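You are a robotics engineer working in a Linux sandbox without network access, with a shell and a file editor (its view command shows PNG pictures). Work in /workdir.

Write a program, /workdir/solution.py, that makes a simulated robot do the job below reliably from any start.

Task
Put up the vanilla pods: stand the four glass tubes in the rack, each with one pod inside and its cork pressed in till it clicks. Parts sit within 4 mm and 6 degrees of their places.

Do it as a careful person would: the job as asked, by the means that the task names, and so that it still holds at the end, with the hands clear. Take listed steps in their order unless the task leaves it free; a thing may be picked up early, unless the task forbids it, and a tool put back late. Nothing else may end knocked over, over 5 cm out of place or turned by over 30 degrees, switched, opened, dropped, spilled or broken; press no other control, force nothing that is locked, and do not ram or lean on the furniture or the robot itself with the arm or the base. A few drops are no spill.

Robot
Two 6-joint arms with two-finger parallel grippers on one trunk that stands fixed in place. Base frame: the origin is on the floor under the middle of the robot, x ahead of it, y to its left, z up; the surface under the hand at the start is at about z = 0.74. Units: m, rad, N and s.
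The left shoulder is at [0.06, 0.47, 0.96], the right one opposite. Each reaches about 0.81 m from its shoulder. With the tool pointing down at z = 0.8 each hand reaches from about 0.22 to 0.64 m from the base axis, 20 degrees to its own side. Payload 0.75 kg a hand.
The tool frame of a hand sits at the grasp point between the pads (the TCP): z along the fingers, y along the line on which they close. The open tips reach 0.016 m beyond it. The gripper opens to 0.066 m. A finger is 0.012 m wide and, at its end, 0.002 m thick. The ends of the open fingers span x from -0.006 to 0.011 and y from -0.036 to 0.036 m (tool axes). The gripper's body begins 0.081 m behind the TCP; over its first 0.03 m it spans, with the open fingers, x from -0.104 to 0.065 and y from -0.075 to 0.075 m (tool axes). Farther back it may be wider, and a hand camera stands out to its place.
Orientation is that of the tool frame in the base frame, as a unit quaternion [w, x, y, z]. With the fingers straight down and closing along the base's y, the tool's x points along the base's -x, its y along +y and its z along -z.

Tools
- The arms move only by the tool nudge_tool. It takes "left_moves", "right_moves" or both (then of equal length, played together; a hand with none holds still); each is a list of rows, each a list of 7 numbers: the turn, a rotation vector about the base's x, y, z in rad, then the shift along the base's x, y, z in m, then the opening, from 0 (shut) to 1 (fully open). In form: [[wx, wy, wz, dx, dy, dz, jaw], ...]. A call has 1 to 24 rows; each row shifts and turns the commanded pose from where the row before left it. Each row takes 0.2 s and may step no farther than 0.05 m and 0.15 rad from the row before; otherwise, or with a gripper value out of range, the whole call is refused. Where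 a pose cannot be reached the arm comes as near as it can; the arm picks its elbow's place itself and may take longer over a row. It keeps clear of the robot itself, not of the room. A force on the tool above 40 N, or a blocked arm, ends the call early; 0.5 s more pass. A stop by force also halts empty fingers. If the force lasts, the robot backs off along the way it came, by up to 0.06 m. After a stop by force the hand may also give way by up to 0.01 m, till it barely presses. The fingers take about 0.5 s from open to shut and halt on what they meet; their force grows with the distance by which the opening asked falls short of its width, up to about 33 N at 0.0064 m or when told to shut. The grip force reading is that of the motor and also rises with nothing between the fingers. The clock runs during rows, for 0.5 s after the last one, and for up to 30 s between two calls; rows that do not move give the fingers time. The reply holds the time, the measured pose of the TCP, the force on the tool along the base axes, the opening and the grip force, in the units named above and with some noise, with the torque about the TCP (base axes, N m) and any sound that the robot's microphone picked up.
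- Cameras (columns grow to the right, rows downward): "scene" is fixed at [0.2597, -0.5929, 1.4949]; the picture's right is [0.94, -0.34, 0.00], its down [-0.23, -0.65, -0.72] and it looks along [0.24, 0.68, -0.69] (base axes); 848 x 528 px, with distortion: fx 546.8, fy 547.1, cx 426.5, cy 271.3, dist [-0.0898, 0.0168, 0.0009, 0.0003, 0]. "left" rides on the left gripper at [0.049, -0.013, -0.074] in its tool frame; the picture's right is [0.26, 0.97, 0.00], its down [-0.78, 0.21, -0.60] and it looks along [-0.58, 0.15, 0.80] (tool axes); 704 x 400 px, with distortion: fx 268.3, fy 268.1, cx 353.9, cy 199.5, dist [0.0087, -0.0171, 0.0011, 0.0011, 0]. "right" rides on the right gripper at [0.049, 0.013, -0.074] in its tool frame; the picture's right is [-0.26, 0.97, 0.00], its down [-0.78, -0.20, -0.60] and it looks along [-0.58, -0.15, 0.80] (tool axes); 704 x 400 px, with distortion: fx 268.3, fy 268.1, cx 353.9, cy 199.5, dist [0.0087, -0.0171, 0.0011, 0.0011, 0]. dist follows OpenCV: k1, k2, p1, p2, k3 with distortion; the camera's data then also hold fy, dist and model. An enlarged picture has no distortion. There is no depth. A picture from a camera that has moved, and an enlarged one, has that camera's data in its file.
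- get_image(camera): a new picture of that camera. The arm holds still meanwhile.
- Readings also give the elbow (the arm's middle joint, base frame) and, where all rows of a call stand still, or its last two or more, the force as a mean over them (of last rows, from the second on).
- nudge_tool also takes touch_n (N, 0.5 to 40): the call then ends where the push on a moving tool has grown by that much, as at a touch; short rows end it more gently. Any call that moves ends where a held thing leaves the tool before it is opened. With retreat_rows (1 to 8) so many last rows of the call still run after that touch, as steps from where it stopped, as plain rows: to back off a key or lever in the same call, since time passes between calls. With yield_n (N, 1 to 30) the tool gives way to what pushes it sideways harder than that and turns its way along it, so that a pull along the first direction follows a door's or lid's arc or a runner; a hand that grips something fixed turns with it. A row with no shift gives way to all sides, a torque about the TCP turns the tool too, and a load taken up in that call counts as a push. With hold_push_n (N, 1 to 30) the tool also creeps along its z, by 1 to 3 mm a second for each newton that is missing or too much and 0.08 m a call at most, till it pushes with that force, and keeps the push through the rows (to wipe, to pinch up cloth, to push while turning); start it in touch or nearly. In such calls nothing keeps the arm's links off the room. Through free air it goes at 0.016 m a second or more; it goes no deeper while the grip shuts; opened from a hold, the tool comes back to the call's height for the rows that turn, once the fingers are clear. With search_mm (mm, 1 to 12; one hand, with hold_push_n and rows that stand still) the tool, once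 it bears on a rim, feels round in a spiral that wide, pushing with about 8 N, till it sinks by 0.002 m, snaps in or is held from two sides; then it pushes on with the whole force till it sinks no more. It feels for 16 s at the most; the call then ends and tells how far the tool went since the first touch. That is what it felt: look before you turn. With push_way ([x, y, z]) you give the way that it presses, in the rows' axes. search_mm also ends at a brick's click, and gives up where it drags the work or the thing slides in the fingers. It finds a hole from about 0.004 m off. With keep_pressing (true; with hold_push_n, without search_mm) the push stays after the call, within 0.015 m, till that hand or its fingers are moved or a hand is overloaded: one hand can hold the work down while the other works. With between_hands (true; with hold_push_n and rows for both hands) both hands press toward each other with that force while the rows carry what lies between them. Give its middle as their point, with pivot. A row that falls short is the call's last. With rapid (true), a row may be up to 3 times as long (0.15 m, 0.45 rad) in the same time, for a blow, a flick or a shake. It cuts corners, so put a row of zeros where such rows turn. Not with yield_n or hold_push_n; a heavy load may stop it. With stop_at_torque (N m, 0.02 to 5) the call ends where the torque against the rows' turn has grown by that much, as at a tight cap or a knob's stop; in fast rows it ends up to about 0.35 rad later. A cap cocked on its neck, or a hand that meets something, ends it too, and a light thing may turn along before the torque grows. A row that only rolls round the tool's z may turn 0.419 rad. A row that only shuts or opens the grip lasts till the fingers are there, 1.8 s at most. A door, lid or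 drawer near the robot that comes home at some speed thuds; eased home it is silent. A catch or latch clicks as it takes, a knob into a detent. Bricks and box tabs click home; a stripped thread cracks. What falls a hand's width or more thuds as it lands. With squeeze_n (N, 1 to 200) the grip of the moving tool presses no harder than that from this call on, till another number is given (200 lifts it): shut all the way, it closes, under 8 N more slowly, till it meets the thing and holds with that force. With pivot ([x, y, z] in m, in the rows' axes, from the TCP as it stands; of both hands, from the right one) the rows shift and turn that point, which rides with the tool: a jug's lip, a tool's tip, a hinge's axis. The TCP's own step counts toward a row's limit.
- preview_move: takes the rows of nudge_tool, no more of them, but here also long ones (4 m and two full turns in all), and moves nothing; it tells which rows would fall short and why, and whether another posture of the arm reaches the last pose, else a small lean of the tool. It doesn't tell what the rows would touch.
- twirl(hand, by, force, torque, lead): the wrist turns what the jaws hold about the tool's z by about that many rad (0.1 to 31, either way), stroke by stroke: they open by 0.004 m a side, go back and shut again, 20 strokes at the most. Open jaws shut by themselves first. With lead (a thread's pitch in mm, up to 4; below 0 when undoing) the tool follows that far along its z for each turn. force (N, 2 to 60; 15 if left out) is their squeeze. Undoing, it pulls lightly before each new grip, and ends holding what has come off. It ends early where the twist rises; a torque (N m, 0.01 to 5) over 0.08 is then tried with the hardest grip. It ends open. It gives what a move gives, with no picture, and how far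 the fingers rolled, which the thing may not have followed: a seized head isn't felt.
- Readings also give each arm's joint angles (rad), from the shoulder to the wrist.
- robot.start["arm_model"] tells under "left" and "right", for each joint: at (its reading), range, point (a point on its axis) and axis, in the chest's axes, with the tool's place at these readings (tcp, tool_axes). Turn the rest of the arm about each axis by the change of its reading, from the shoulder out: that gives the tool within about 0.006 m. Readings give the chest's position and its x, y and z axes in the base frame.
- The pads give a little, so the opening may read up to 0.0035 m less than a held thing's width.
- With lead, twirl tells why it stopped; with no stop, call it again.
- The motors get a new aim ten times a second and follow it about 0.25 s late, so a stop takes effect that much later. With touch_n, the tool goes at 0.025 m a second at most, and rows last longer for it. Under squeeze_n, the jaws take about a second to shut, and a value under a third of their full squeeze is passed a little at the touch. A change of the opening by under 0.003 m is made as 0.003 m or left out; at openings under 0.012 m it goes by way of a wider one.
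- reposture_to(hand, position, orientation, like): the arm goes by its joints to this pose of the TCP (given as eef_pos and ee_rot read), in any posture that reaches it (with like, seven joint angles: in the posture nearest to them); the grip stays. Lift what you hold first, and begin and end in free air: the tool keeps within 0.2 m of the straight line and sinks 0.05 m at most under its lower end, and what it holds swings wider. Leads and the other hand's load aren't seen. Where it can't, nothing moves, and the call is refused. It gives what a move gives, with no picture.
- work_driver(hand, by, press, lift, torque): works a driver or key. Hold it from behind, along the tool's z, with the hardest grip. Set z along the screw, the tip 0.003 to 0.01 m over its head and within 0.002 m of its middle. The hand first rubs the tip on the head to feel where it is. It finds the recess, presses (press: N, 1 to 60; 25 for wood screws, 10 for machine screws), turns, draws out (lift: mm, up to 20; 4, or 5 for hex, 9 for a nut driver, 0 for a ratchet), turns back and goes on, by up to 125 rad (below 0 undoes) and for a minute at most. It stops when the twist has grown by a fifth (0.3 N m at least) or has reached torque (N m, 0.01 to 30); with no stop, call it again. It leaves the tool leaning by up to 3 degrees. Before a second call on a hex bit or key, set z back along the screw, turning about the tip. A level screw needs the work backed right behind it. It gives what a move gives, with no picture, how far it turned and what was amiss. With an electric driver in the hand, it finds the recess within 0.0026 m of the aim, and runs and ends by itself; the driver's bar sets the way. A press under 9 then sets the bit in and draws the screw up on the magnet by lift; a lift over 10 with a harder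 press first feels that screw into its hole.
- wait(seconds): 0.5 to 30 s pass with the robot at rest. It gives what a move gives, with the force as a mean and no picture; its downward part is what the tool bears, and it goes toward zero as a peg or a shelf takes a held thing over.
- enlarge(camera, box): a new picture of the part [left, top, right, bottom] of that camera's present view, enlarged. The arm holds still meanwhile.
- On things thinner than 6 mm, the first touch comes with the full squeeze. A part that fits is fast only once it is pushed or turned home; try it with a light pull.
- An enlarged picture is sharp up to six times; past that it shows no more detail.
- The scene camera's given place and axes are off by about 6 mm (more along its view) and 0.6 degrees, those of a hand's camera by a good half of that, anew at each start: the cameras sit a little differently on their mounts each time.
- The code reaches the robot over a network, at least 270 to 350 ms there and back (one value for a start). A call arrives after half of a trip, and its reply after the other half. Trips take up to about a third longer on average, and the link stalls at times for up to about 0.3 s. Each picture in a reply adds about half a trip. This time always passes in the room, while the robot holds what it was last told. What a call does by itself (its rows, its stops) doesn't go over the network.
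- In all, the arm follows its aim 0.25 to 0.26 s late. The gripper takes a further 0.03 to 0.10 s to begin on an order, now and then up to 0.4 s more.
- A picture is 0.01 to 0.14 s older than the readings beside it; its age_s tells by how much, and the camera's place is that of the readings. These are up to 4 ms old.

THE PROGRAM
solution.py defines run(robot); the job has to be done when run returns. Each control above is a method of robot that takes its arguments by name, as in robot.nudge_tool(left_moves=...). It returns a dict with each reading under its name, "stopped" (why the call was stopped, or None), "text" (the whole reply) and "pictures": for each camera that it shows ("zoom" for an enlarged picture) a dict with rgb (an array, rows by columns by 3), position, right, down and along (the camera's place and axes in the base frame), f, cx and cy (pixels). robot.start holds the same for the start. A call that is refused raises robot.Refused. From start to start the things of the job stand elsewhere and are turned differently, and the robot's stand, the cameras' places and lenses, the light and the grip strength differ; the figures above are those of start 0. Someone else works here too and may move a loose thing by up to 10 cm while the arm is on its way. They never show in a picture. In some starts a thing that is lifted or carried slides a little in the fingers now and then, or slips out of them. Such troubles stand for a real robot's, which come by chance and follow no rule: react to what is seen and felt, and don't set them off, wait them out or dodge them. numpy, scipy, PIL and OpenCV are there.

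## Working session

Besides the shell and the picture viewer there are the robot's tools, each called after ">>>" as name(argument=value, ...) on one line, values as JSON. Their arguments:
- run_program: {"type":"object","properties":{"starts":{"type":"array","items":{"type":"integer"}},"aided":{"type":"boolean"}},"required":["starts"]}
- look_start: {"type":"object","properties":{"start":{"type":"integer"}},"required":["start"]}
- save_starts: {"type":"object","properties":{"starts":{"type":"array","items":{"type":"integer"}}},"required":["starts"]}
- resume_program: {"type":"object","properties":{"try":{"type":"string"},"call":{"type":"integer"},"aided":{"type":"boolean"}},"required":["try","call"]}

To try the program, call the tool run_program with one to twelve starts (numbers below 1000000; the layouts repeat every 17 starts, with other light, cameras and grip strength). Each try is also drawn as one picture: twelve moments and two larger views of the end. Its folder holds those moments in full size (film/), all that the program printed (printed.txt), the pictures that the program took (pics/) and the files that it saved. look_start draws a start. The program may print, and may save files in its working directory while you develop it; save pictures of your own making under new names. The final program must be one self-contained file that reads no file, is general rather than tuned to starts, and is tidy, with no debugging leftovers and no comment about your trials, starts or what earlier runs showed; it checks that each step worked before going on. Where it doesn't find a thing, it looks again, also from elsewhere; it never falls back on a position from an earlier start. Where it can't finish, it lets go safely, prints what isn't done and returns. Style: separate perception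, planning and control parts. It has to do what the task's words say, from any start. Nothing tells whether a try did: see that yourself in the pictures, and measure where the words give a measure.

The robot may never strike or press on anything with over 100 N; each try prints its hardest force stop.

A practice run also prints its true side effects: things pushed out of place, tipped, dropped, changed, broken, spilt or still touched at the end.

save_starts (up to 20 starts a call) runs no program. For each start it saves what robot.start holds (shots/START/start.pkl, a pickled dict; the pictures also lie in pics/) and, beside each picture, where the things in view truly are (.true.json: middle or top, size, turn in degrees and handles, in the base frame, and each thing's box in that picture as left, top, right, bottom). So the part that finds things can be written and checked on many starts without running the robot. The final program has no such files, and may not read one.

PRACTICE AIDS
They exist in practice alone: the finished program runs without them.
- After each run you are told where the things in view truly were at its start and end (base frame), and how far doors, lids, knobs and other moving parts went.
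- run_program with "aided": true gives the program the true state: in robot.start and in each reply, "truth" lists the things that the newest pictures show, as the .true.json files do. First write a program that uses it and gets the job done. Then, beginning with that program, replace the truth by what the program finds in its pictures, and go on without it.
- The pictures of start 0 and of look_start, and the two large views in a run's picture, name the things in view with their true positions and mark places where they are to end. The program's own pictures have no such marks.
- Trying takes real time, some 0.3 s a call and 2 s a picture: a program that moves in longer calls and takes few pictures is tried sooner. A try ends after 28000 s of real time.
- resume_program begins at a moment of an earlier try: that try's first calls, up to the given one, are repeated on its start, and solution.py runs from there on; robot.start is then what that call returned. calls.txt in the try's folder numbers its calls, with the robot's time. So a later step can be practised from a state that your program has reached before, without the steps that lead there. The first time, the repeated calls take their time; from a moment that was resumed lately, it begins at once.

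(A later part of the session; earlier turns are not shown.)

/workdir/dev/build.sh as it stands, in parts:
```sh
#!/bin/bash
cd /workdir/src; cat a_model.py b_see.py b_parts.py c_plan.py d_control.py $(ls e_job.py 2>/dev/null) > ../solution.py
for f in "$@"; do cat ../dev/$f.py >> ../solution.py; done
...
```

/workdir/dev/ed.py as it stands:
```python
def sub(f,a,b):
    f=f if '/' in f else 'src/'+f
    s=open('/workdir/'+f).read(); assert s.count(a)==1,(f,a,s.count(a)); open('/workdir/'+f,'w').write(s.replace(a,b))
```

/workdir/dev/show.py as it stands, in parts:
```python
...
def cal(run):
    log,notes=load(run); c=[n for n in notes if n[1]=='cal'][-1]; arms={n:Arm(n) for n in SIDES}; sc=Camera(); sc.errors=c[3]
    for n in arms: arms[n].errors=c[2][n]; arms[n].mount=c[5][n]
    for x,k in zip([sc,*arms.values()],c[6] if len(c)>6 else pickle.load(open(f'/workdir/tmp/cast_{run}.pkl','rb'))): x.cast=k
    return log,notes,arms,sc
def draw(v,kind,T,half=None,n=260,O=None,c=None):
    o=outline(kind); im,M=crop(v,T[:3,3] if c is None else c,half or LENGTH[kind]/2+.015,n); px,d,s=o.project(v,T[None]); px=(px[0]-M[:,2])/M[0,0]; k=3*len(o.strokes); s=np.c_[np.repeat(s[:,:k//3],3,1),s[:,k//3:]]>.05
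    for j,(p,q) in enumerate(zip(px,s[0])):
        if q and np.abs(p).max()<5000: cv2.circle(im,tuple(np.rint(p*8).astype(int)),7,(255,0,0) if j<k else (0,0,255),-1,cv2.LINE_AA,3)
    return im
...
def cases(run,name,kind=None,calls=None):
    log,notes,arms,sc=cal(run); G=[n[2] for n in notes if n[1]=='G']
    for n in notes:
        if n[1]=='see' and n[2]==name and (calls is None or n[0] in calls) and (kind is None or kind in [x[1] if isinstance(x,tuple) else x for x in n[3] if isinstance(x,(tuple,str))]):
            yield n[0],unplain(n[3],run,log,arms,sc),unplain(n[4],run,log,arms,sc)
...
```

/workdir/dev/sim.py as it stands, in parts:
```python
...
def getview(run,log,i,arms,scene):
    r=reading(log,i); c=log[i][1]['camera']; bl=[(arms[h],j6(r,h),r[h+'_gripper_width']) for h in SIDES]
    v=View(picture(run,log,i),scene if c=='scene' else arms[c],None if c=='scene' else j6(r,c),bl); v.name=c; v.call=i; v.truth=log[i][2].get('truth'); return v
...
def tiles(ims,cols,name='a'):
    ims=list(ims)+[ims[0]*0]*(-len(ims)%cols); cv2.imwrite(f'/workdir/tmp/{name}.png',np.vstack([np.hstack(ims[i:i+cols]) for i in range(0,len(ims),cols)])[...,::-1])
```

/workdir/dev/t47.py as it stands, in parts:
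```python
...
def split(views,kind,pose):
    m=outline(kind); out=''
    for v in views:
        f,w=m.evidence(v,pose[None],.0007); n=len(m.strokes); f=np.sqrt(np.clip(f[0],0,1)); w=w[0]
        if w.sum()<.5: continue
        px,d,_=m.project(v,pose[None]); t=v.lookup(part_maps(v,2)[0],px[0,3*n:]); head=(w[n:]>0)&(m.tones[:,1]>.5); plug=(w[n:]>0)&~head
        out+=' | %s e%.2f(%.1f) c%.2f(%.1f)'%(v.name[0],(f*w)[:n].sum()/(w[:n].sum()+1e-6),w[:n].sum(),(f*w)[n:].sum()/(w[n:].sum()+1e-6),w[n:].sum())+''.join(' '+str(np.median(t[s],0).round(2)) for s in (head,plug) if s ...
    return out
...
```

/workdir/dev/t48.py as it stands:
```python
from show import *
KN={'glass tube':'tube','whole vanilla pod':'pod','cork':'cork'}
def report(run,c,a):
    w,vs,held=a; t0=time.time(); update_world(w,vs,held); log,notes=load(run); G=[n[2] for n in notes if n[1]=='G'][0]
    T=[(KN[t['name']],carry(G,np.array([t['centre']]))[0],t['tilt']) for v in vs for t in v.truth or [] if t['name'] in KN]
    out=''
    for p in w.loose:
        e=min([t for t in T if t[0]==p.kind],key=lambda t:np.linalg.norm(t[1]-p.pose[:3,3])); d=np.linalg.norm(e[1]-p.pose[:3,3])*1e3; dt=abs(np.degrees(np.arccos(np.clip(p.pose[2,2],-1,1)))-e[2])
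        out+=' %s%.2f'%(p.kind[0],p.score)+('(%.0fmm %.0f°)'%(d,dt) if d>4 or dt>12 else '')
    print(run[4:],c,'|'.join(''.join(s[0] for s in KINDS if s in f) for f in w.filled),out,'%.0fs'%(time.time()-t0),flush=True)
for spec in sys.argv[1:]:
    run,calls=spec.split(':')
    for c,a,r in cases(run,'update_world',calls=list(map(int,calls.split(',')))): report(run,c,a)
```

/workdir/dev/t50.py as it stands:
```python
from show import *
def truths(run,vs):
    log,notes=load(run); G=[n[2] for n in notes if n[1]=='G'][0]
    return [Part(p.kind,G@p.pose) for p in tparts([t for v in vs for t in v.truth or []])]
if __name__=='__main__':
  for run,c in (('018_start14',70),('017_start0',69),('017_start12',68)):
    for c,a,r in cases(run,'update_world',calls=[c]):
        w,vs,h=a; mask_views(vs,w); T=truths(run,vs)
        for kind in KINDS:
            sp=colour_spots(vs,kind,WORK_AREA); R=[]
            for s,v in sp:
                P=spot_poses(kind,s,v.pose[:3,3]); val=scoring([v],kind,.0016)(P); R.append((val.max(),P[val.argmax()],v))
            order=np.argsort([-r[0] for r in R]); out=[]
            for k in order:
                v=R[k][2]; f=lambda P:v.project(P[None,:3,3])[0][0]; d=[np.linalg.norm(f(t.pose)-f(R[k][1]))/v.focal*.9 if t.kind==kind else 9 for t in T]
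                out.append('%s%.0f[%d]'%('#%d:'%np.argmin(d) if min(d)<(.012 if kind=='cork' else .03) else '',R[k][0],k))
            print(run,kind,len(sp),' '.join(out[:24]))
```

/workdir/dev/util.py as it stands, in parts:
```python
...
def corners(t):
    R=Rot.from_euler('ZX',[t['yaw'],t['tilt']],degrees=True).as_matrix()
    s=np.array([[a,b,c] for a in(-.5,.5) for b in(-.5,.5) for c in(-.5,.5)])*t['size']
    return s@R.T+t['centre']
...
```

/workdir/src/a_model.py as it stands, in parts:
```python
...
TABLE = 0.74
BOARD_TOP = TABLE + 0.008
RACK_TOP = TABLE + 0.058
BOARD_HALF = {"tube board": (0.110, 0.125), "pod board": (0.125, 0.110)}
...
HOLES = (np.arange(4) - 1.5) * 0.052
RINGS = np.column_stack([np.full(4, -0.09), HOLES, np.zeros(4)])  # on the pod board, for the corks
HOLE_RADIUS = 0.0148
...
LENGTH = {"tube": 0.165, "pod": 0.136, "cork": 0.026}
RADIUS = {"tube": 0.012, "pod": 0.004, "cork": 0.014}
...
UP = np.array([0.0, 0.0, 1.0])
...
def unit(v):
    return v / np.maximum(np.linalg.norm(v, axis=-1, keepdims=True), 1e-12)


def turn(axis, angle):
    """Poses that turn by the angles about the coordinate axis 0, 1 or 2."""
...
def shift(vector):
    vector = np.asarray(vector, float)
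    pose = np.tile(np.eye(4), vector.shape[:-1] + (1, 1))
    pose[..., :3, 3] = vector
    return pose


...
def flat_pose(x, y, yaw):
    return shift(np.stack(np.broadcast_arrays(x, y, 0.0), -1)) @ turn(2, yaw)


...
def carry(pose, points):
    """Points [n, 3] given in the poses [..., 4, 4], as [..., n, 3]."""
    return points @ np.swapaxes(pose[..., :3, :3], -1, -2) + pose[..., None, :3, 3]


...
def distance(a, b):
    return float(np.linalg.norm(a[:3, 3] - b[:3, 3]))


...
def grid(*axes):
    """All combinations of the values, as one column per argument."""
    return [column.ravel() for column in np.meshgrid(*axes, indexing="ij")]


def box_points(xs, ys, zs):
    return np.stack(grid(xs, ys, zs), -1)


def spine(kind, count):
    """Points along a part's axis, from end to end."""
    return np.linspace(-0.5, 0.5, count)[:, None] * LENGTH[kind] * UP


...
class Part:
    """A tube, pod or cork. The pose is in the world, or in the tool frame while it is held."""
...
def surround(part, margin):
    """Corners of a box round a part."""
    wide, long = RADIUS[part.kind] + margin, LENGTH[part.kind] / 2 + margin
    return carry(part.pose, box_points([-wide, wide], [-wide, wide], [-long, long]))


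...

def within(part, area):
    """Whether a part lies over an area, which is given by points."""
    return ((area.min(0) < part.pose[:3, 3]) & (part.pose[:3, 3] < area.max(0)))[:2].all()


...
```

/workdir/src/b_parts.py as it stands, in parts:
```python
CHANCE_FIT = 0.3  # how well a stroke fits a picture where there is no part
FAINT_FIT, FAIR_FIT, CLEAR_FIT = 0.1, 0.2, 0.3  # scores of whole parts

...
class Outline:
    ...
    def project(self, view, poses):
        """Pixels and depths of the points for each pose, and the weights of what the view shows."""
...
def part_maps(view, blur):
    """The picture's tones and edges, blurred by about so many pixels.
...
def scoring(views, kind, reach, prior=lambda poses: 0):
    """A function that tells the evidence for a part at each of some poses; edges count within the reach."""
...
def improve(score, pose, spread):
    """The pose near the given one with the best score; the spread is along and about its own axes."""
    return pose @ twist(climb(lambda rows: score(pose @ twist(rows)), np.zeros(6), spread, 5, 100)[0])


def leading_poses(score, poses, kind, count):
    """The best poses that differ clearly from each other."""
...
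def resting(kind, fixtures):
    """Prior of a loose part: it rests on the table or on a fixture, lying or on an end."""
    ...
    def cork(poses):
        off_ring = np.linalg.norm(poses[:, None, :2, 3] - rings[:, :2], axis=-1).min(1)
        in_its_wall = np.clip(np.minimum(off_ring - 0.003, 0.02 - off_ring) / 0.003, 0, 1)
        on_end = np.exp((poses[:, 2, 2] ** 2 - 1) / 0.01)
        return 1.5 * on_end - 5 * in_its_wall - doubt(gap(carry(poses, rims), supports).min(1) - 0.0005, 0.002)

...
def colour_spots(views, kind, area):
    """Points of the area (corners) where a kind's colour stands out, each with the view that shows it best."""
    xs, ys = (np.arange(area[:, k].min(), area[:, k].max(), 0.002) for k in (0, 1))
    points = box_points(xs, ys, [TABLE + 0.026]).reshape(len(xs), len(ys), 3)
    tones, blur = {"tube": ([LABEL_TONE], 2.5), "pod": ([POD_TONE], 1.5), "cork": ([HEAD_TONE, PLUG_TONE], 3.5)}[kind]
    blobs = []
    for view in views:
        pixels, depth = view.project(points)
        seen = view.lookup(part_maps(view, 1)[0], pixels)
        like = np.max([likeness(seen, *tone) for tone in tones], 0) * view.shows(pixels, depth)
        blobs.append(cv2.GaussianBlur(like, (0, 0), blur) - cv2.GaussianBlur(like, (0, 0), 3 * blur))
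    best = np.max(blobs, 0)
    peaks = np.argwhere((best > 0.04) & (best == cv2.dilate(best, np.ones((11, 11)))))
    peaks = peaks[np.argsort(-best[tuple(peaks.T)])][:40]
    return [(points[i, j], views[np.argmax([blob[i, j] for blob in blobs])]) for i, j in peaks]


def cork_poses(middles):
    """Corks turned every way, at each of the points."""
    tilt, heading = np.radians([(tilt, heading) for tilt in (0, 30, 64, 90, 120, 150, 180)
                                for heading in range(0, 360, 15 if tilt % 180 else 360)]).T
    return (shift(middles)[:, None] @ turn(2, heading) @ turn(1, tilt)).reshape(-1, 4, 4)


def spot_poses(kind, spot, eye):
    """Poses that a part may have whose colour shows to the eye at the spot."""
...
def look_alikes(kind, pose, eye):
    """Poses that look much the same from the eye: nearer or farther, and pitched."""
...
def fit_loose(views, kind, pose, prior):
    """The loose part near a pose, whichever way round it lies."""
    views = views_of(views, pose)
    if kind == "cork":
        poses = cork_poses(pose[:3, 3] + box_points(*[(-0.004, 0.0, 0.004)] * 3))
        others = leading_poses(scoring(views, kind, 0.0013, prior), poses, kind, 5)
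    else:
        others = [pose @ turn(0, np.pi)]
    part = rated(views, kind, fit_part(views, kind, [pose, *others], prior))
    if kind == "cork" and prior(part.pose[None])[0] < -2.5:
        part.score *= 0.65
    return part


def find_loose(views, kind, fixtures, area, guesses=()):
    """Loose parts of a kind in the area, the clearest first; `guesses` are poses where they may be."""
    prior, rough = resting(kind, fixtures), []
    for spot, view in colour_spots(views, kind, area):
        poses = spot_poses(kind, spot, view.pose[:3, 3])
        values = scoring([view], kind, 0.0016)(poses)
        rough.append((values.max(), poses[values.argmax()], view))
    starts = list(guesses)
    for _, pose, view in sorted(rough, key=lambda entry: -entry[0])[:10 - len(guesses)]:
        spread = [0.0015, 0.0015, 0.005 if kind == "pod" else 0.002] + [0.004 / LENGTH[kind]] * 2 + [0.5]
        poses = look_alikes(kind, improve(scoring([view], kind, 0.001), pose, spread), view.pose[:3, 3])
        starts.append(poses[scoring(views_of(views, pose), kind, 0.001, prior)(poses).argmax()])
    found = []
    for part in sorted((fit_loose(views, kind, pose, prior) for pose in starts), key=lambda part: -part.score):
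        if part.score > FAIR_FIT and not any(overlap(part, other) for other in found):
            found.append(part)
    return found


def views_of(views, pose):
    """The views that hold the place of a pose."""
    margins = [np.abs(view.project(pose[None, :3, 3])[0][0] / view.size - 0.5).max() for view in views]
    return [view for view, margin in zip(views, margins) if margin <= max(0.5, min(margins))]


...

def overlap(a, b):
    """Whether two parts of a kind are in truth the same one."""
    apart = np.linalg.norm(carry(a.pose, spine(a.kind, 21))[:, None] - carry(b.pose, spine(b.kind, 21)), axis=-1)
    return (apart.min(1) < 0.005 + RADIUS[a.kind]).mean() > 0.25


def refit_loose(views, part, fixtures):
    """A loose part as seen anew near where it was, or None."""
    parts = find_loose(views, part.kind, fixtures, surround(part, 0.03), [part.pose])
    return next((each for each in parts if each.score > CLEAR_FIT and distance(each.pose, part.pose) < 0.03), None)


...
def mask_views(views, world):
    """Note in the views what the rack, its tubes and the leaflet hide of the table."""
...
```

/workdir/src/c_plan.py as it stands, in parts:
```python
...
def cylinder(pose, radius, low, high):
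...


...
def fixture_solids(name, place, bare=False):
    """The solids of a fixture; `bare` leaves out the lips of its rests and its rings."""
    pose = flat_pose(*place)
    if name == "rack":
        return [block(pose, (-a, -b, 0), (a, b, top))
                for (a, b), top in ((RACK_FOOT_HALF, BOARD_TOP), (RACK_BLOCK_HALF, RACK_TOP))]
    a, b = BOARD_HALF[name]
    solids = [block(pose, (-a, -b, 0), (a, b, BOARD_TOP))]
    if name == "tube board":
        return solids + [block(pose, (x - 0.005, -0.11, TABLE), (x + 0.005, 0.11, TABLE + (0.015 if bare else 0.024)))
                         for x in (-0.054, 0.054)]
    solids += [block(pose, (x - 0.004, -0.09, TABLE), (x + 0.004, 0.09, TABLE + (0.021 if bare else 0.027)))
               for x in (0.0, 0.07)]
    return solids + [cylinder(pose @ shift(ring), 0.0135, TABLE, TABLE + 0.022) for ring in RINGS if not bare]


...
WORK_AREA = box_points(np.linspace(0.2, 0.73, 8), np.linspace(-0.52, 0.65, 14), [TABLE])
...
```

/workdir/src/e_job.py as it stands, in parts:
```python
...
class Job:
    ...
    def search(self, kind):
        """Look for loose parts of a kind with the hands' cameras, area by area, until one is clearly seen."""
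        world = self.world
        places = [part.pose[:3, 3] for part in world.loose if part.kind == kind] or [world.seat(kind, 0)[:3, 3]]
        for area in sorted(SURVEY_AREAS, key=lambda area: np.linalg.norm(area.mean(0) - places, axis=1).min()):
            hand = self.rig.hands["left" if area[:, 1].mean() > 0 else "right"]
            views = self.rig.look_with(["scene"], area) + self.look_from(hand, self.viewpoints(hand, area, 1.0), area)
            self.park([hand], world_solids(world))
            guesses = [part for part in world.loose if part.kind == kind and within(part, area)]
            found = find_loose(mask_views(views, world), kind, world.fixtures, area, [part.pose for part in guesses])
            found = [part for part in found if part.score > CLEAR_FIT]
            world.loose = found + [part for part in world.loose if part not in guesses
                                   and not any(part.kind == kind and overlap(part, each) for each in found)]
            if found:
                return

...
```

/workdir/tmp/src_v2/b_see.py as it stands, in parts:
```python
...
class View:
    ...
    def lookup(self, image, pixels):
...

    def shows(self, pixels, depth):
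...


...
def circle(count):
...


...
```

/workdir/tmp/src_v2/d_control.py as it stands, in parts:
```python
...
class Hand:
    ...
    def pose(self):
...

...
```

View /workdir/tmp/a.png

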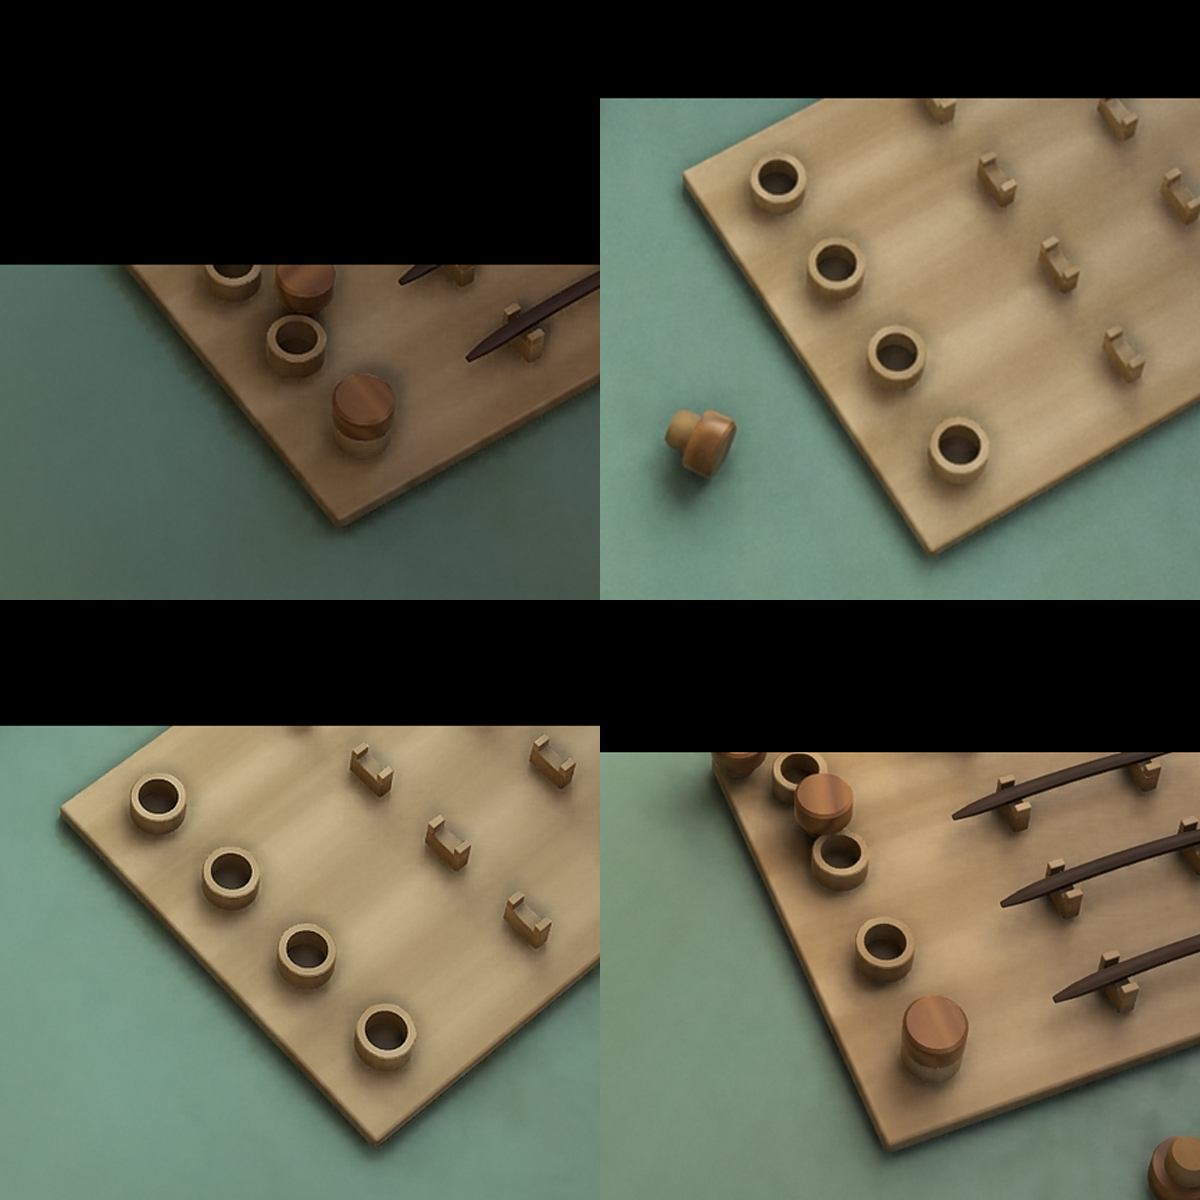

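```bash
cd /workdir/dev; cp -r ../src ../tmp/src_v3; cat > /tmp/e.py <<'EOF'
from ed import sub
sub('b_parts.py','''def cork_poses(middles):''','''def board_spots(views, place, area):
    """Points of the pod board, whose colour is much that of a cork, where edges tell of a standing cork."""
    middles = carry(flat_pose(*place), box_points(*[np.arange(-half, half, 0.004) for half in BOARD_HALF["pod board"]],
                                                  [BOARD_TOP + LENGTH["cork"] / 2]))
    poses = (shift(middles[within(middles, area)])[:, None] @ turn(0, [0, np.pi])).reshape(-1, 4, 4)
    if not len(poses):
        return []
    poses = leading_poses(scoring(views, "cork", 0.0016), poses, "cork", min(14, len(poses) // 150 + 1))
    return [(pose[:3, 3] + 0.006 * UP, views_of(views, pose)[0]) for pose in poses]


def cork_poses(middles):''')
sub('b_parts.py','''    if kind == "cork" and prior(part.pose[None])[0] < -2.5:
        part.score *= 0.65
    return part
''','''    on_rack = carry(part.pose, spine(kind, 2))[:, 2].min() > RACK_TOP - 0.005
    if on_rack or kind == "cork" and prior(part.pose[None])[0] < -2.5:
        part.score *= 0.65
    return part
''')
s=open('/workdir/src/b_parts.py').read()
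a=s.index('def find_loose('); b=s.index('def views_of(')
s=s[:a]+'''def rough_parts(views, kind, fixtures, area):
    """Parts that may be in the area, the likeliest first, each with the view that it was guessed from."""
    spots, rough = colour_spots(views, kind, area), []
    if kind == "cork":
        spots += board_spots(views, fixtures["pod board"], area)
    for spot, view in spots:
        poses = spot_poses(kind, spot, view.pose[:3, 3])
        values = scoring([view], kind, 0.0016)(poses)
        rough.append((Part(kind, poses[values.argmax()], values.max()), view))
    return sorted(rough, key=lambda entry: -entry[0].score)


def find_loose(views, kind, fixtures, area, guesses=(), tries=12):
    """Loose parts of a kind in the area, the clearest first; `guesses` are poses where they may be."""
    prior, eye = resting(kind, fixtures), views[0].pose[:3, 3]
    fits = [fit_loose(views, kind, pose, prior) for pose in guesses]
    for rough, view in rough_parts(views, kind, fixtures, area):
        if len(fits) < tries and not any(part.score > GOOD_FIT and overlap(rough, part, view.pose[:3, 3]) for part in fits):
            spread = [0.0015, 0.0015, 0.005 if kind == "pod" else 0.002] + [0.004 / LENGTH[kind]] * 2 + [0.5]
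            poses = look_alikes(kind, improve(scoring([view], kind, 0.001), rough.pose, spread), view.pose[:3, 3])
            values = scoring(views_of(views, rough.pose), kind, 0.001, prior)(poses)
            fits.append(fit_loose(views, kind, poses[values.argmax()], prior))
    found = []
    for part in sorted(fits, key=lambda part: -part.score):
        if part.score > FAIR_FIT and not any(overlap(part, other, eye) for other in found):
            found.append(part)
    return found


'''+s[b:]
a=s.index('def overlap('); b=s.index('def refit_loose(')
s=s[:a]+'''def overlap(a, b, eye):
    """Whether two parts of a kind are in truth one: they share their room, or one covers the other to the eye."""
    ours, theirs = (carry(part.pose, spine(part.kind, 21)) for part in (a, b))
    apart = np.linalg.norm(ours[:, None] - theirs, axis=-1).min(1)
    aside = np.linalg.norm(np.cross(ours[:, None] - eye, unit(theirs - eye)), axis=-1).min(1)
    return (apart < 0.005 + RADIUS[a.kind]).mean() > 0.25 or (aside < 0.008).mean() > 0.6


'''+s[b:]
s=s.replace("FAINT_FIT, FAIR_FIT, CLEAR_FIT = 0.1, 0.2, 0.3  # scores of whole parts","FAINT_FIT, FAIR_FIT, CLEAR_FIT, GOOD_FIT = 0.1, 0.2, 0.3, 0.5  # scores of whole parts")
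s=s.replace("surround(part, 0.03), [part.pose])","surround(part, 0.03), [part.pose], 6)").replace("[:40]","[:60]")
open('/workdir/src/b_parts.py','w').write(s)
sub('a_model.py','''def within(part, area):
    """Whether a part lies over an area, which is given by points."""
    return ((area.min(0) < part.pose[:3, 3]) & (part.pose[:3, 3] < area.max(0)))[:2].all()
''','''def within(points, area):
    """Whether points lie over an area, which is given by its corners."""
    return ((area.min(0) < points) & (points < area.max(0)))[..., :2].all(-1)
''')
sub('e_job.py','within(part, area)]','within(part.pose[:3, 3], area)]')
sub('e_job.py','overlap(part, each) for each in found)]','overlap(part, each, views[0].pose[:3, 3]) for each in found)]')
EOF
PYTHONPATH=. python /tmp/e.py
(python t48.py 018_start14:70,135,260,357,381,476 018_start5:408,531 > /tmp/o1 2>&1 &
python t48.py 018_start11:359,581,675,793 017_start0:69,109,271,396 017_start12:68,104,259 > /tmp/o2 2>&1; wait); cat /tmp/o1 /tmp/o2
```

```text
start14 70 |||  t0.51 t0.49 t0.49(7mm 5°) t0.47 p0.80 p0.80 p0.76 p0.68 c0.55 c0.43 c0.43 c0.41(31mm 155°) 36s
start14 135 |||  t0.51 t0.49 t0.47 t0.46(4mm 4°) p0.82 p0.79 p0.76 p0.75 c0.55 c0.46 c0.41(5mm 0°) c0.24(79mm 130°) 28s
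start14 260 |||  t0.47 t0.39 t0.36 p0.79 p0.76 p0.75 p0.55 c0.53 c0.44 c0.40 c0.27(31mm 156°) 39s
start14 357 ||t|t  t0.41 p0.80 p0.76 p0.74 p0.53 c0.56 c0.44 c0.41 c0.41(31mm 156°) 36s
start14 381 ||t|t  t0.55 t0.41(12mm 1°) p0.80 p0.65 p0.65 p0.58 c0.51 c0.43 c0.41 c0.25(31mm 7°) 39s
start14 476 |t|t|t  t0.39(15mm 1°) p0.80 p0.79 p0.66 p0.64 c0.53 c0.42 c0.41 c0.25(31mm 7°) 41s
start5 408 tp|tp|tp|tp  c0.56 c0.53 c0.53 c0.49(7mm 179°) 32s
start5 531 tp|tpc|tpc|tpc  c0.43 42s
start11 359 t|t|tp|tp  p0.57 p0.54 c0.60 c0.56 c0.49 c0.44 41s
start11 581 tp|tp|tpc|tpc  c0.59 c0.43 26s
start11 675 tp|tpc|tpc|tpc  c0.37 27s
start11 793 tpc|tpc|tpc|tpc  5s
start0 69 |||  t0.52 t0.50 t0.48 t0.46 p0.83 p0.78 p0.77 p0.76 c0.69 c0.55 c0.53 c0.50 29s
start0 109 |||  t0.52 t0.49 t0.47 t0.44 p0.83 p0.77 p0.76 p0.76 c0.69 c0.57 c0.53 c0.50 31s
start0 271 t|t|t|t  p0.76 p0.76 p0.75 p0.75 c0.63 c0.57 c0.53 c0.43 34s
start0 396 t|t|tp|tp  p0.70 c0.60 c0.57 c0.54 c0.49 30s
start12 68 |||  t0.62 t0.59 t0.58 t0.37(144mm 1°) p0.75 p0.74 p0.74 p0.74 c0.67 c0.65 c0.64 c0.31(72mm 2°) 37s
start12 104 |||t  t0.61 t0.59 t0.59 p0.75 p0.74 p0.73 p0.72 c0.67 c0.66 c0.64 c0.36(4mm 70°) 40s
start12 259 t|t|t|t  p0.73 p0.62 p0.62 p0.61 c0.66 c0.65 c0.55 c0.33(4mm 71°) 40s
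```

```bash
cd /workdir/dev; cat > t52.py <<'EOF'
from show import *
from t50 import truths
ims=[]
for run,c,kinds in (('018_start14',70,['cork']),('017_start12',68,['cork','tube']),('017_start12',104,['cork'])):
    for c,a,r in cases(run,'update_world',calls=[c]):
        w,vs,h=a; mask_views(vs,w); T=truths(run,vs)
        for kind in kinds:
            F=find_loose(vs,kind,w.fixtures,WORK_AREA,[p.pose for p in w.loose if p.kind==kind])
            print(run,c,kind,[(round(p.score,2),(p.pose[:3,3]*1e3).round(),round(np.degrees(np.arccos(p.pose[2,2]))),round(resting(kind,w.fixtures)(p.pose[None])[0],1)) for p in F])
            for p in F[2:5]: ims.append(draw(views_of(vs,p.pose)[-1],kind,p.pose,half=.04 if kind=='cork' else .1))
            miss=[t for t in T if t.kind==kind and min(distance(t.pose,p.pose) for p in F)>.012]
            for p in miss: ims.append(draw(views_of(vs,p.pose)[-1],kind,p.pose,half=.04 if kind=='cork' else .1)); print('missed',p.pose[:3,3],p.pose[:3,2],fit_loose(vs,kind,p.pose,resting(kind,w.fixtures)).score)
tiles(ims,5)
EOF
python t52.py
```

```text
018_start14 70 cork [(0.55, array([ 471., -181.,  762.]), 1, np.float64(1.5)), (0.43, array([494.,  94., 754.]), 90, np.float64(-0.0)), (0.43, array([ 479., -107.,  762.]), 1, np.float64(1.5)), (0.41, array([ 461., -134.,  762.]), 155, np.float64(-2.4)), (0.25, array([442., -38., 766.]), 129, np.float64(-5.0)), (0.23, array([448., -91., 763.]), 16, np.float64(-5.0))]
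missed [ 0.6607 -0.2135  0.752 ] [-0.7004  0.5633  0.4384] 0.35765205648052084
017_start12 68 cork [(0.67, array([ 506., -101.,  762.]), 3, np.float64(1.2)), (0.65, array([613., -27., 753.]), 179, np.float64(1.5)), (0.64, array([ 474., -193.,  762.]), 2, np.float64(1.2)), (0.31, array([ 467., -265.,  756.]), 1, np.float64(-1.8)), (0.29, array([ 478., -164.,  762.]), 178, np.float64(1.3)), (0.29, array([ 478., -111.,  761.]), 177, np.float64(-2.4)), (0.27, array([419., -81., 753.]), 60, np.float64(-0.1))]
017_start12 68 tube [(0.62, array([593., 260., 767.]), 90, np.float64(-0.1)), (0.59, array([590., 440., 767.]), 90, np.float64(-0.0)), (0.58, array([591., 384., 767.]), 90, np.float64(-0.0)), (0.37, array([567., 119., 755.]), 91, np.float64(-11.7))]
missed [0.5926 0.3193 0.767 ] [0.9999 0.0156 0.    ] 0.5884911027106602
017_start12 104 cork [(0.67, array([ 474., -193.,  762.]), 3, np.float64(1.2)), (0.66, array([ 506., -101.,  762.]), 3, np.float64(1.2)), (0.64, array([613., -27., 753.]), 179, np.float64(1.5)), (0.36, array([426., -82., 755.]), 20, np.float64(-0.0)), (0.31, array([ 468., -268.,  762.]), 178, np.float64(1.3)), (0.31, array([ 477., -164.,  762.]), 178, np.float64(1.4))]
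```

View /workdir/tmp/a.png

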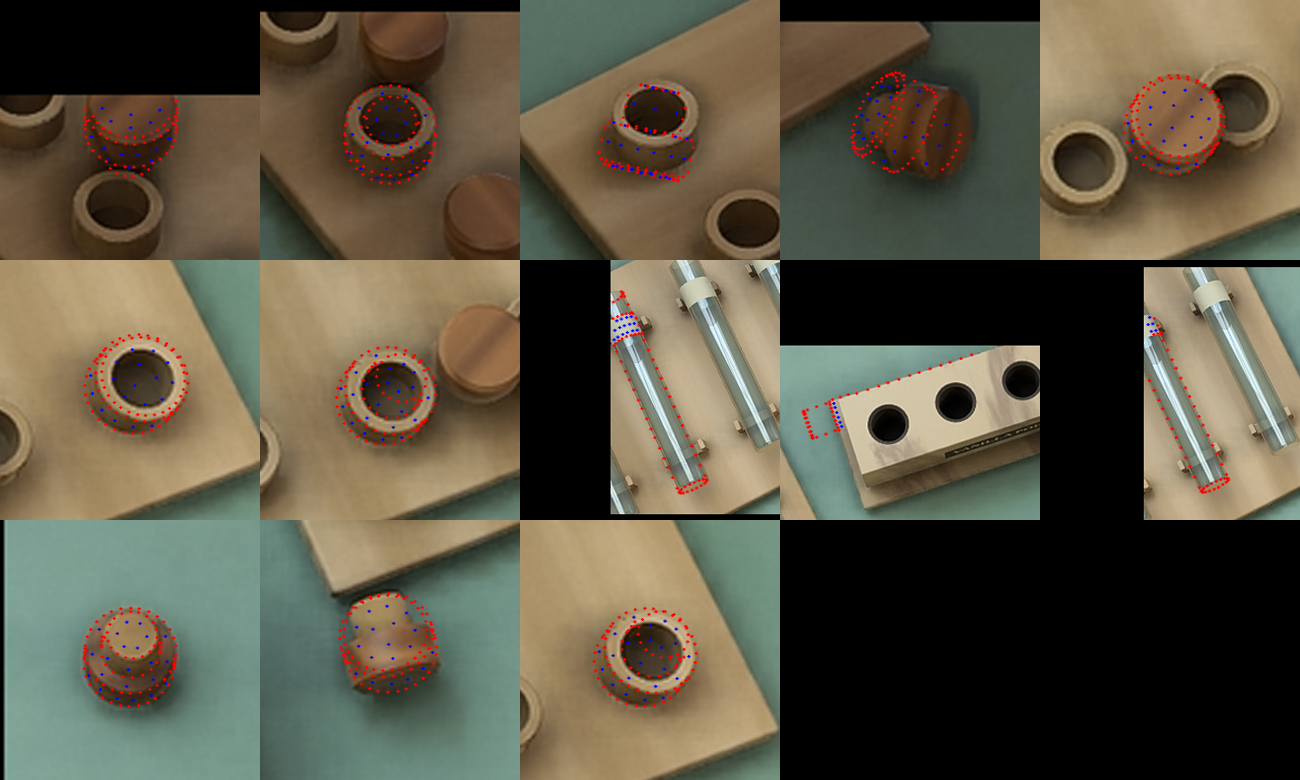

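```bash
cd /workdir/dev; cat > /tmp/e.py <<'EOF'
from ed import sub
sub('b_parts.py','''def cork_poses(middles):''','''def empty_rings(views, place):
    """The corks that would stand in those rings of the pod board whose dark hole is seen."""
    middles = carry(flat_pose(*place), RINGS)
    points = middles[:, None] + np.vstack([0.004 * circle(8), 0.0115 * circle(8)])
    empty = np.zeros(len(RINGS), bool)
    for view in views:
        pixels, depth = view.project(points)
        hole, rim = np.split(view.lookup(part_maps(view, 1)[0], pixels)[..., 0], 2, 1)
        empty |= view.shows(pixels, depth).all(1) & (np.median(rim, 1) - np.median(hole, 1) > 0.4)
    return [Part("cork", shift(middle), 1.0) for middle in middles[empty]]


def cork_poses(middles):''')
sub('b_parts.py','''    on_rack = carry(part.pose, spine(kind, 2))[:, 2].min() > RACK_TOP - 0.005
    if on_rack or kind == "cork" and prior(part.pose[None])[0] < -2.5:
''','''    on_rack = carry(part.pose, spine(kind, 2))[:, 2].min() > RACK_TOP - 0.005
    if on_rack or prior(part.pose[None])[0] < (-2.5 if kind == "cork" else -7):
''')
sub('b_parts.py','''    fits = [fit_loose(views, kind, pose, prior) for pose in guesses]
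    for rough, view in rough_parts(views, kind, fixtures, area):
        if len(fits) < tries and not any(part.score > GOOD_FIT and overlap(rough, part, view.pose[:3, 3]) for part in fits):
''','''    absent = empty_rings(views, fixtures["pod board"]) if kind == "cork" else []
    fits = [fit_loose(views, kind, pose, prior) for pose in guesses]
    for rough, view in rough_parts(views, kind, fixtures, area):
        settled = [part for part in absent + fits if part.score > GOOD_FIT]
        if len(fits) < tries and not any(overlap(rough, part, view.pose[:3, 3]) for part in settled):
''')
sub('b_parts.py','''not any(overlap(part, other, eye) for other in found):''','''not any(overlap(part, other, eye) for other in absent + found):''')
sub('b_parts.py','''    blobs = []
    for view in views:
        pixels, depth = view.project(points)
''','''    blobs, central = [], []
    for view in views:
        pixels, depth = view.project(points)
''')
sub('b_parts.py','''3 * blur))
    best = np.max(blobs, 0)
''','''3 * blur))
        central.append(np.maximum(0.6 - np.abs(pixels / view.size - 0.5).max(-1), 0))
    best, best_view = np.max(blobs, 0), np.argmax(np.multiply(blobs, central), 0)
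''')
sub('b_parts.py','views[np.argmax([blob[i, j] for blob in blobs])])','views[best_view[i, j]])')
sub('b_parts.py','CLEAR_FIT, GOOD_FIT = 0.1, 0.2, 0.3, 0.5','CLEAR_FIT, GOOD_FIT = 0.1, 0.2, 0.3, 0.42')
sub('b_parts.py','tries=12','tries=10')
sub('a_model.py','''RINGS = np.column_stack([np.full(4, -0.09), HOLES, np.zeros(4)])  # on the pod board, for the corks''','''RINGS = np.column_stack([np.full(4, -0.09), HOLES, np.full(4, TABLE + 0.022)])  # tops of the corks' rings''')
sub('c_plan.py','cylinder(pose @ shift(ring), 0.0135, TABLE, TABLE + 0.022)','cylinder(pose @ shift(ring), 0.0135, -0.022, 0)')
EOF
PYTHONPATH=. python /tmp/e.py
(python t48.py 018_start14:70,135,260,357,381,476 018_start5:408,531 > /tmp/o1 2>&1 &
python t48.py 018_start11:359,581,675 017_start0:69,109,271,396 017_start12:68,104,259 > /tmp/o2 2>&1; wait); cat /tmp/o1 /tmp/o2
```

```text
start14 70 |||  t0.52 t0.49 t0.49(7mm 5°) t0.47 p0.80 p0.80 p0.76 p0.73 c0.55 c0.43 c0.42 c0.24(85mm 115°) 33s
start14 135 |||  t0.51 t0.49 t0.47 t0.46(4mm 4°) p0.82 p0.79 p0.76 p0.75 c0.55 c0.46 c0.41 c0.23(85mm 115°) 27s
start14 260 |||  t0.47 t0.39 t0.36 p0.79 p0.76 p0.75 p0.55 c0.53 c0.43 c0.40 c0.22(85mm 114°) 33s
start14 357 ||t|t  t0.41 p0.80 p0.76 p0.74 p0.53 c0.56 c0.43(4mm 0°) c0.41 c0.23(85mm 115°) 31s
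start14 381 ||t|t  t0.55 t0.37 p0.80 p0.65 p0.65 p0.58 c0.51 c0.42 c0.41 36s
start14 476 |t|t|t  t0.36 p0.80 p0.79 p0.66 p0.64 c0.53 c0.42 c0.41 37s
start5 408 tp|tp|tp|tp  c0.56 c0.53 c0.53 c0.46 28s
start5 531 tp|tpc|tpc|tpc  c0.43 27s
start11 359 t|t|tp|tp  p0.57 p0.54 c0.60 c0.56 c0.49 c0.44 37s
start11 581 tp|tp|tpc|tpc  c0.59 c0.43 31s
start11 675 tp|tpc|tpc|tpc  c0.37 29s
start0 69 |||  t0.52 t0.50 t0.48 t0.46 p0.83 p0.78 p0.77 p0.76 c0.69 c0.55 c0.53 c0.50 25s
start0 109 |||  t0.52 t0.49 t0.47 t0.44 p0.83 p0.77 p0.76 p0.76 c0.69 c0.57 c0.53 c0.50 28s
start0 271 t|t|t|t  p0.76 p0.76 p0.75 p0.75 c0.63 c0.57 c0.53 c0.43 35s
start0 396 t|t|tp|tp  p0.70 c0.60 c0.57 c0.54 c0.49 32s
start12 68 |||  t0.59 t0.58 t0.24(144mm 2°) p0.75 p0.75 p0.74 p0.74 c0.67 c0.65 c0.64 c0.27(11mm 30°) 24s
start12 104 |||t  t0.61 t0.59 t0.59 p0.75 p0.74 p0.73 p0.72 c0.67 c0.66 c0.64 c0.27(12mm 30°) 29s
start12 259 t|t|t|t  p0.73 p0.62 p0.62 p0.61 c0.66 c0.65 c0.55 c0.24(11mm 30°) 33s
```

```bash
cd /workdir/dev; cat > t53.py <<'EOF'
from show import *
from t50 import truths
for run,c,kind in (('017_start12',68,'tube'),('018_start14',70,'cork')):
    for c,a,r in cases(run,'update_world',calls=[c]):
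        w,vs,h=a; mask_views(vs,w); T=[t for t in truths(run,vs) if t.kind==kind]
        R=rough_parts(vs,kind,w.fixtures,WORK_AREA); print(len(R))
        for k,(p,v) in enumerate(R[:45]):
            m=[i for i,t in enumerate(T) if overlap(p,t,v.pose[:3,3])]
            if k<14 or m: print(k,'%.1f'%p.score,(p.pose[:3,3]*1e3).round(),p.pose[:3,2].round(1),vs.index(v),m)
        for t in T: print('true',t.pose[:3,3],[round(scoring([v],kind,.0016)(t.pose[None])[0],1) for v in vs])
EOF
python t53.py
```

```text
60
0 11.8 [590. 441. 766.] [1. 0. 0.] 1 [0]
1 10.1 [592. 384. 766.] [1. 0. 0.] 1 [1]
2 7.9 [629. 237. 822.] [0. 0. 1.] 2 []
3 7.3 [565. 121. 766.] [0.1 1.  0. ] 2 []
4 7.1 [525. 235. 822.] [0. 0. 1.] 2 []
5 6.7 [628. 238. 822.] [0. 0. 1.] 2 []
6 6.2 [574. 235. 822.] [0. 0. 1.] 2 []
7 6.2 [625. 238. 822.] [0. 0. 1.] 2 []
8 5.0 [505. 233. 822.] [0. 0. 1.] 1 []
9 4.2 [679. -81. 766.] [ 1.  -0.1  0. ] 3 []
10 3.7 [640. 238. 822.] [0. 0. 1.] 2 []
11 3.7 [679. 262. 766.] [1. 0. 0.] 2 [3]
12 3.2 [539. 233. 822.] [0. 0. 1.] 1 []
13 2.8 [511. 233. 822.] [0. 0. 1.] 2 []
19 2.5 [594. 319. 766.] [1.  0.1 0. ] 1 [2]
24 1.7 [499. 255. 822.] [0. 0. 1.] 1 [3]
25 0.7 [556. 257. 822.] [0. 0. 1.] 1 [3]
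26 0.3 [497. 307. 822.] [0. 0. 1.] 1 [2]
27 0.3 [622. 255. 822.] [0. 0. 1.] 2 [3]
29 -0.8 [606. 457. 766.] [-1.  -0.1  0. ] 1 [0]
30 -0.8 [497. 253. 822.] [0. 0. 1.] 1 [3]
31 -1.0 [620. 309. 822.] [0. 0. 1.] 1 [2]
32 -1.1 [574. 316. 822.] [0. 0. 1.] 1 [2]
33 -1.1 [530. 309. 822.] [0. 0. 1.] 1 [2]
35 -1.4 [569. 390. 766.] [-1.   0.1  0. ] 1 [1]
36 -1.5 [620. 308. 822.] [0. 0. 1.] 1 [2]
39 -1.9 [532. 311. 822.] [0. 0. 1.] 1 [2]
43 -2.5 [568. 444. 766.] [-1.   0.1  0. ] 1 [0]
44 -2.7 [597. 389. 766.] [-1.   0.1  0. ] 1 [1]
true [0.5898 0.4393 0.767 ] [np.float64(0.0), np.float64(10.8), np.float64(1.1), np.float64(0.0), np.float64(4.1), np.float64(0.0), np.float64(0.0)]
true [0.5907 0.3833 0.767 ] [np.float64(0.0), np.float64(11.0), np.float64(9.5), np.float64(0.0), np.float64(2.9), np.float64(-0.2), np.float64(0.0)]
true [0.5926 0.3193 0.767 ] [np.float64(0.0), np.float64(10.9), np.float64(10.3), np.float64(0.0), np.float64(0.7), np.float64(5.6), np.float64(0.0)]
true [0.5935 0.2593 0.767 ] [np.float64(5.3), np.float64(12.4), np.float64(11.5), np.float64(0.0), np.float64(-0.1), np.float64(12.1), np.float64(0.0)]
74
0 10.6 [ 472. -180.  761.] [0. 0. 1.] 3 [3]
1 10.4 [ 471. -179.  761.] [0. 0. 1.] 3 [3]
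2 9.7 [ 475. -179.  761.] [-0.4 -0.2  0.9] 3 [3]
3 9.5 [ 470. -180.  760.] [0. 0. 1.] 3 [3]
4 9.2 [ 478. -106.  760.] [0. 0. 1.] 3 [2]
5 9.1 [492.  88. 760.] [-0.9 -0.5  0. ] 2 [0]
6 7.5 [ 480. -108.  761.] [0. 0. 1.] 2 [2]
7 7.1 [ 480. -105.  761.] [-0.3 -0.4  0.9] 2 [2]
8 6.8 [438. -38. 761.] [ 0.4 -0.4  0.9] 2 []
9 6.7 [446. -89. 761.] [ 0.4 -0.4  0.9] 2 []
10 6.7 [446. -89. 761.] [ 0.4 -0.4  0.9] 2 []
11 6.6 [438. -38. 761.] [ 0.4 -0.4  0.9] 2 []
12 6.4 [448. -88. 761.] [-0.  -0.5  0.9] 2 []
13 6.1 [ 473. -184.  761.] [-0.4  0.4  0.9] 3 [3]
true [0.4947 0.094  0.754 ] [np.float64(3.2), np.float64(0.0), np.float64(9.7), np.float64(0.0), np.float64(0.1), np.float64(9.6), np.float64(0.0)]
true [ 0.6607 -0.2135  0.752 ] [np.float64(0.0), np.float64(0.0), np.float64(-3.0), np.float64(-3.9), np.float64(0.0), np.float64(0.0), np.float64(-4.0)]
true [ 0.4783 -0.1081  0.762 ] [np.float64(0.0), np.float64(0.0), np.float64(10.1), np.float64(9.3), np.float64(0.0), np.float64(9.9), np.float64(5.9)]
true [ 0.4706 -0.1831  0.763 ] [np.float64(0.0), np.float64(0.0), np.float64(0.0), np.float64(10.4), np.float64(0.0), np.float64(11.2), np.float64(11.0)]
```

```bash
cd /workdir/dev; cat > /tmp/e.py <<'EOF'
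from ed import sub
s=open('/workdir/src/b_parts.py').read()
a=s.index('def board_spots('); b=s.index('def empty_rings(')
s=s[:a]+'''def board_poses(kind, fixtures):
    """Poses in which a tube lies on its rests or a cork stands on the pod board; colour tells little there."""
    if kind == "tube":
        x, y, heading = grid(np.arange(-0.015, 0.016, 0.005), np.arange(-0.1, 0.1, 0.003),
                             np.radians([-3, 0, 3, 177, 180, 183]))
        poses = flat_pose(*fixtures["tube board"]) @ flat_pose(x, y, heading) @ turn(1, np.pi / 2)
        return shift((TABLE + 0.027) * UP) @ poses
    x, y, tilt = grid(*[np.arange(-half, half, 0.004) for half in BOARD_HALF["pod board"]], [0, np.pi])
    return shift(RINGS[0, 2] * UP) @ flat_pose(*fixtures["pod board"]) @ flat_pose(x, y, 0) @ turn(1, tilt)


'''+s[b:]
a=s.index('def rough_parts('); b=s.index('def find_loose(')
s=s[:a]+'''def rough_parts(views, kind, fixtures, area):
    """Parts that may be in the area, the likeliest first, each with the view that it was guessed from."""
    rough = []
    for spot, view in colour_spots(views, kind, area):
        poses = spot_poses(kind, spot, view.pose[:3, 3])
        values = scoring([view], kind, 0.0016)(poses)
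        rough.append((Part(kind, poses[values.argmax()], values.max()), view))
    poses = board_poses(kind, fixtures)
    poses = poses[within(poses[:, :3, 3], area)]
    if kind != "pod" and len(poses):
        for pose in leading_poses(scoring(views, kind, 0.0016), poses, kind, min(14, len(poses) // 150 + 1)):
            values = [scoring([view], kind, 0.0016)(pose[None])[0] for view in views]
            rough.append((Part(kind, pose, max(values)), views[np.argmax(values)]))
    return sorted(rough, key=lambda entry: -entry[0].score)


'''+s[b:]
open('/workdir/src/b_parts.py','w').write(s)
EOF
PYTHONPATH=. python /tmp/e.py; cat > t54.py <<'EOF'
from show import *
for c,a,r in cases('018_start14','update_world',calls=[70]):
    w,vs,h=a; mask_views(vs,w); t0=time.time(); S=colour_spots(vs,'cork',WORK_AREA); print(time.time()-t0)
    im=vs[0].rgb.copy(); v=getview('018_start14',cal('018_start14')[0],63,*cal('018_start14')[2:]) if 0 else None
    log,notes,arms,sc=cal('018_start14'); k=[i for i in range(71) if log[i][0]=='enlarge' and log[i][1]['camera']=='scene' and log[i][1]['box'][2]-log[i][1]['box'][0]>800][-1]
    v=getview('018_start14',log,k,arms,sc); im=cv2.resize(v.rgb,None,fx=1400/v.rgb.shape[1],fy=1400/v.rgb.shape[1]); s=1400/v.rgb.shape[1]
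    for n,(p,_) in enumerate(S):
        q=(v.project(p[None])[0][0]*s).astype(int); cv2.putText(im,str(n),tuple(q),0,.5,(255,255,0),1)
    cv2.imwrite('/workdir/tmp/a.png',im[...,::-1])
    P=np.array([[0.6627,-0.2155,0.756]]); px,d=vs[3].project(P); print(vs[3].lookup(part_maps(vs[3],1)[0],px+np.array([[0,0],[4,0],[8,0],[0,5],[4,5],[40,0]])))
EOF
python t54.py
```

```text
0.637345552444458
[[ 4.1908  0.8272  1.086 ]
 [ 3.9785  0.8332  1.1131]
 [ 3.8869  0.7953  1.0554]
 [ 4.1462  0.8466  1.1794]
 [ 3.9214  0.8218  1.1129]
 [ 4.3783 -0.2622  0.1449]]
```

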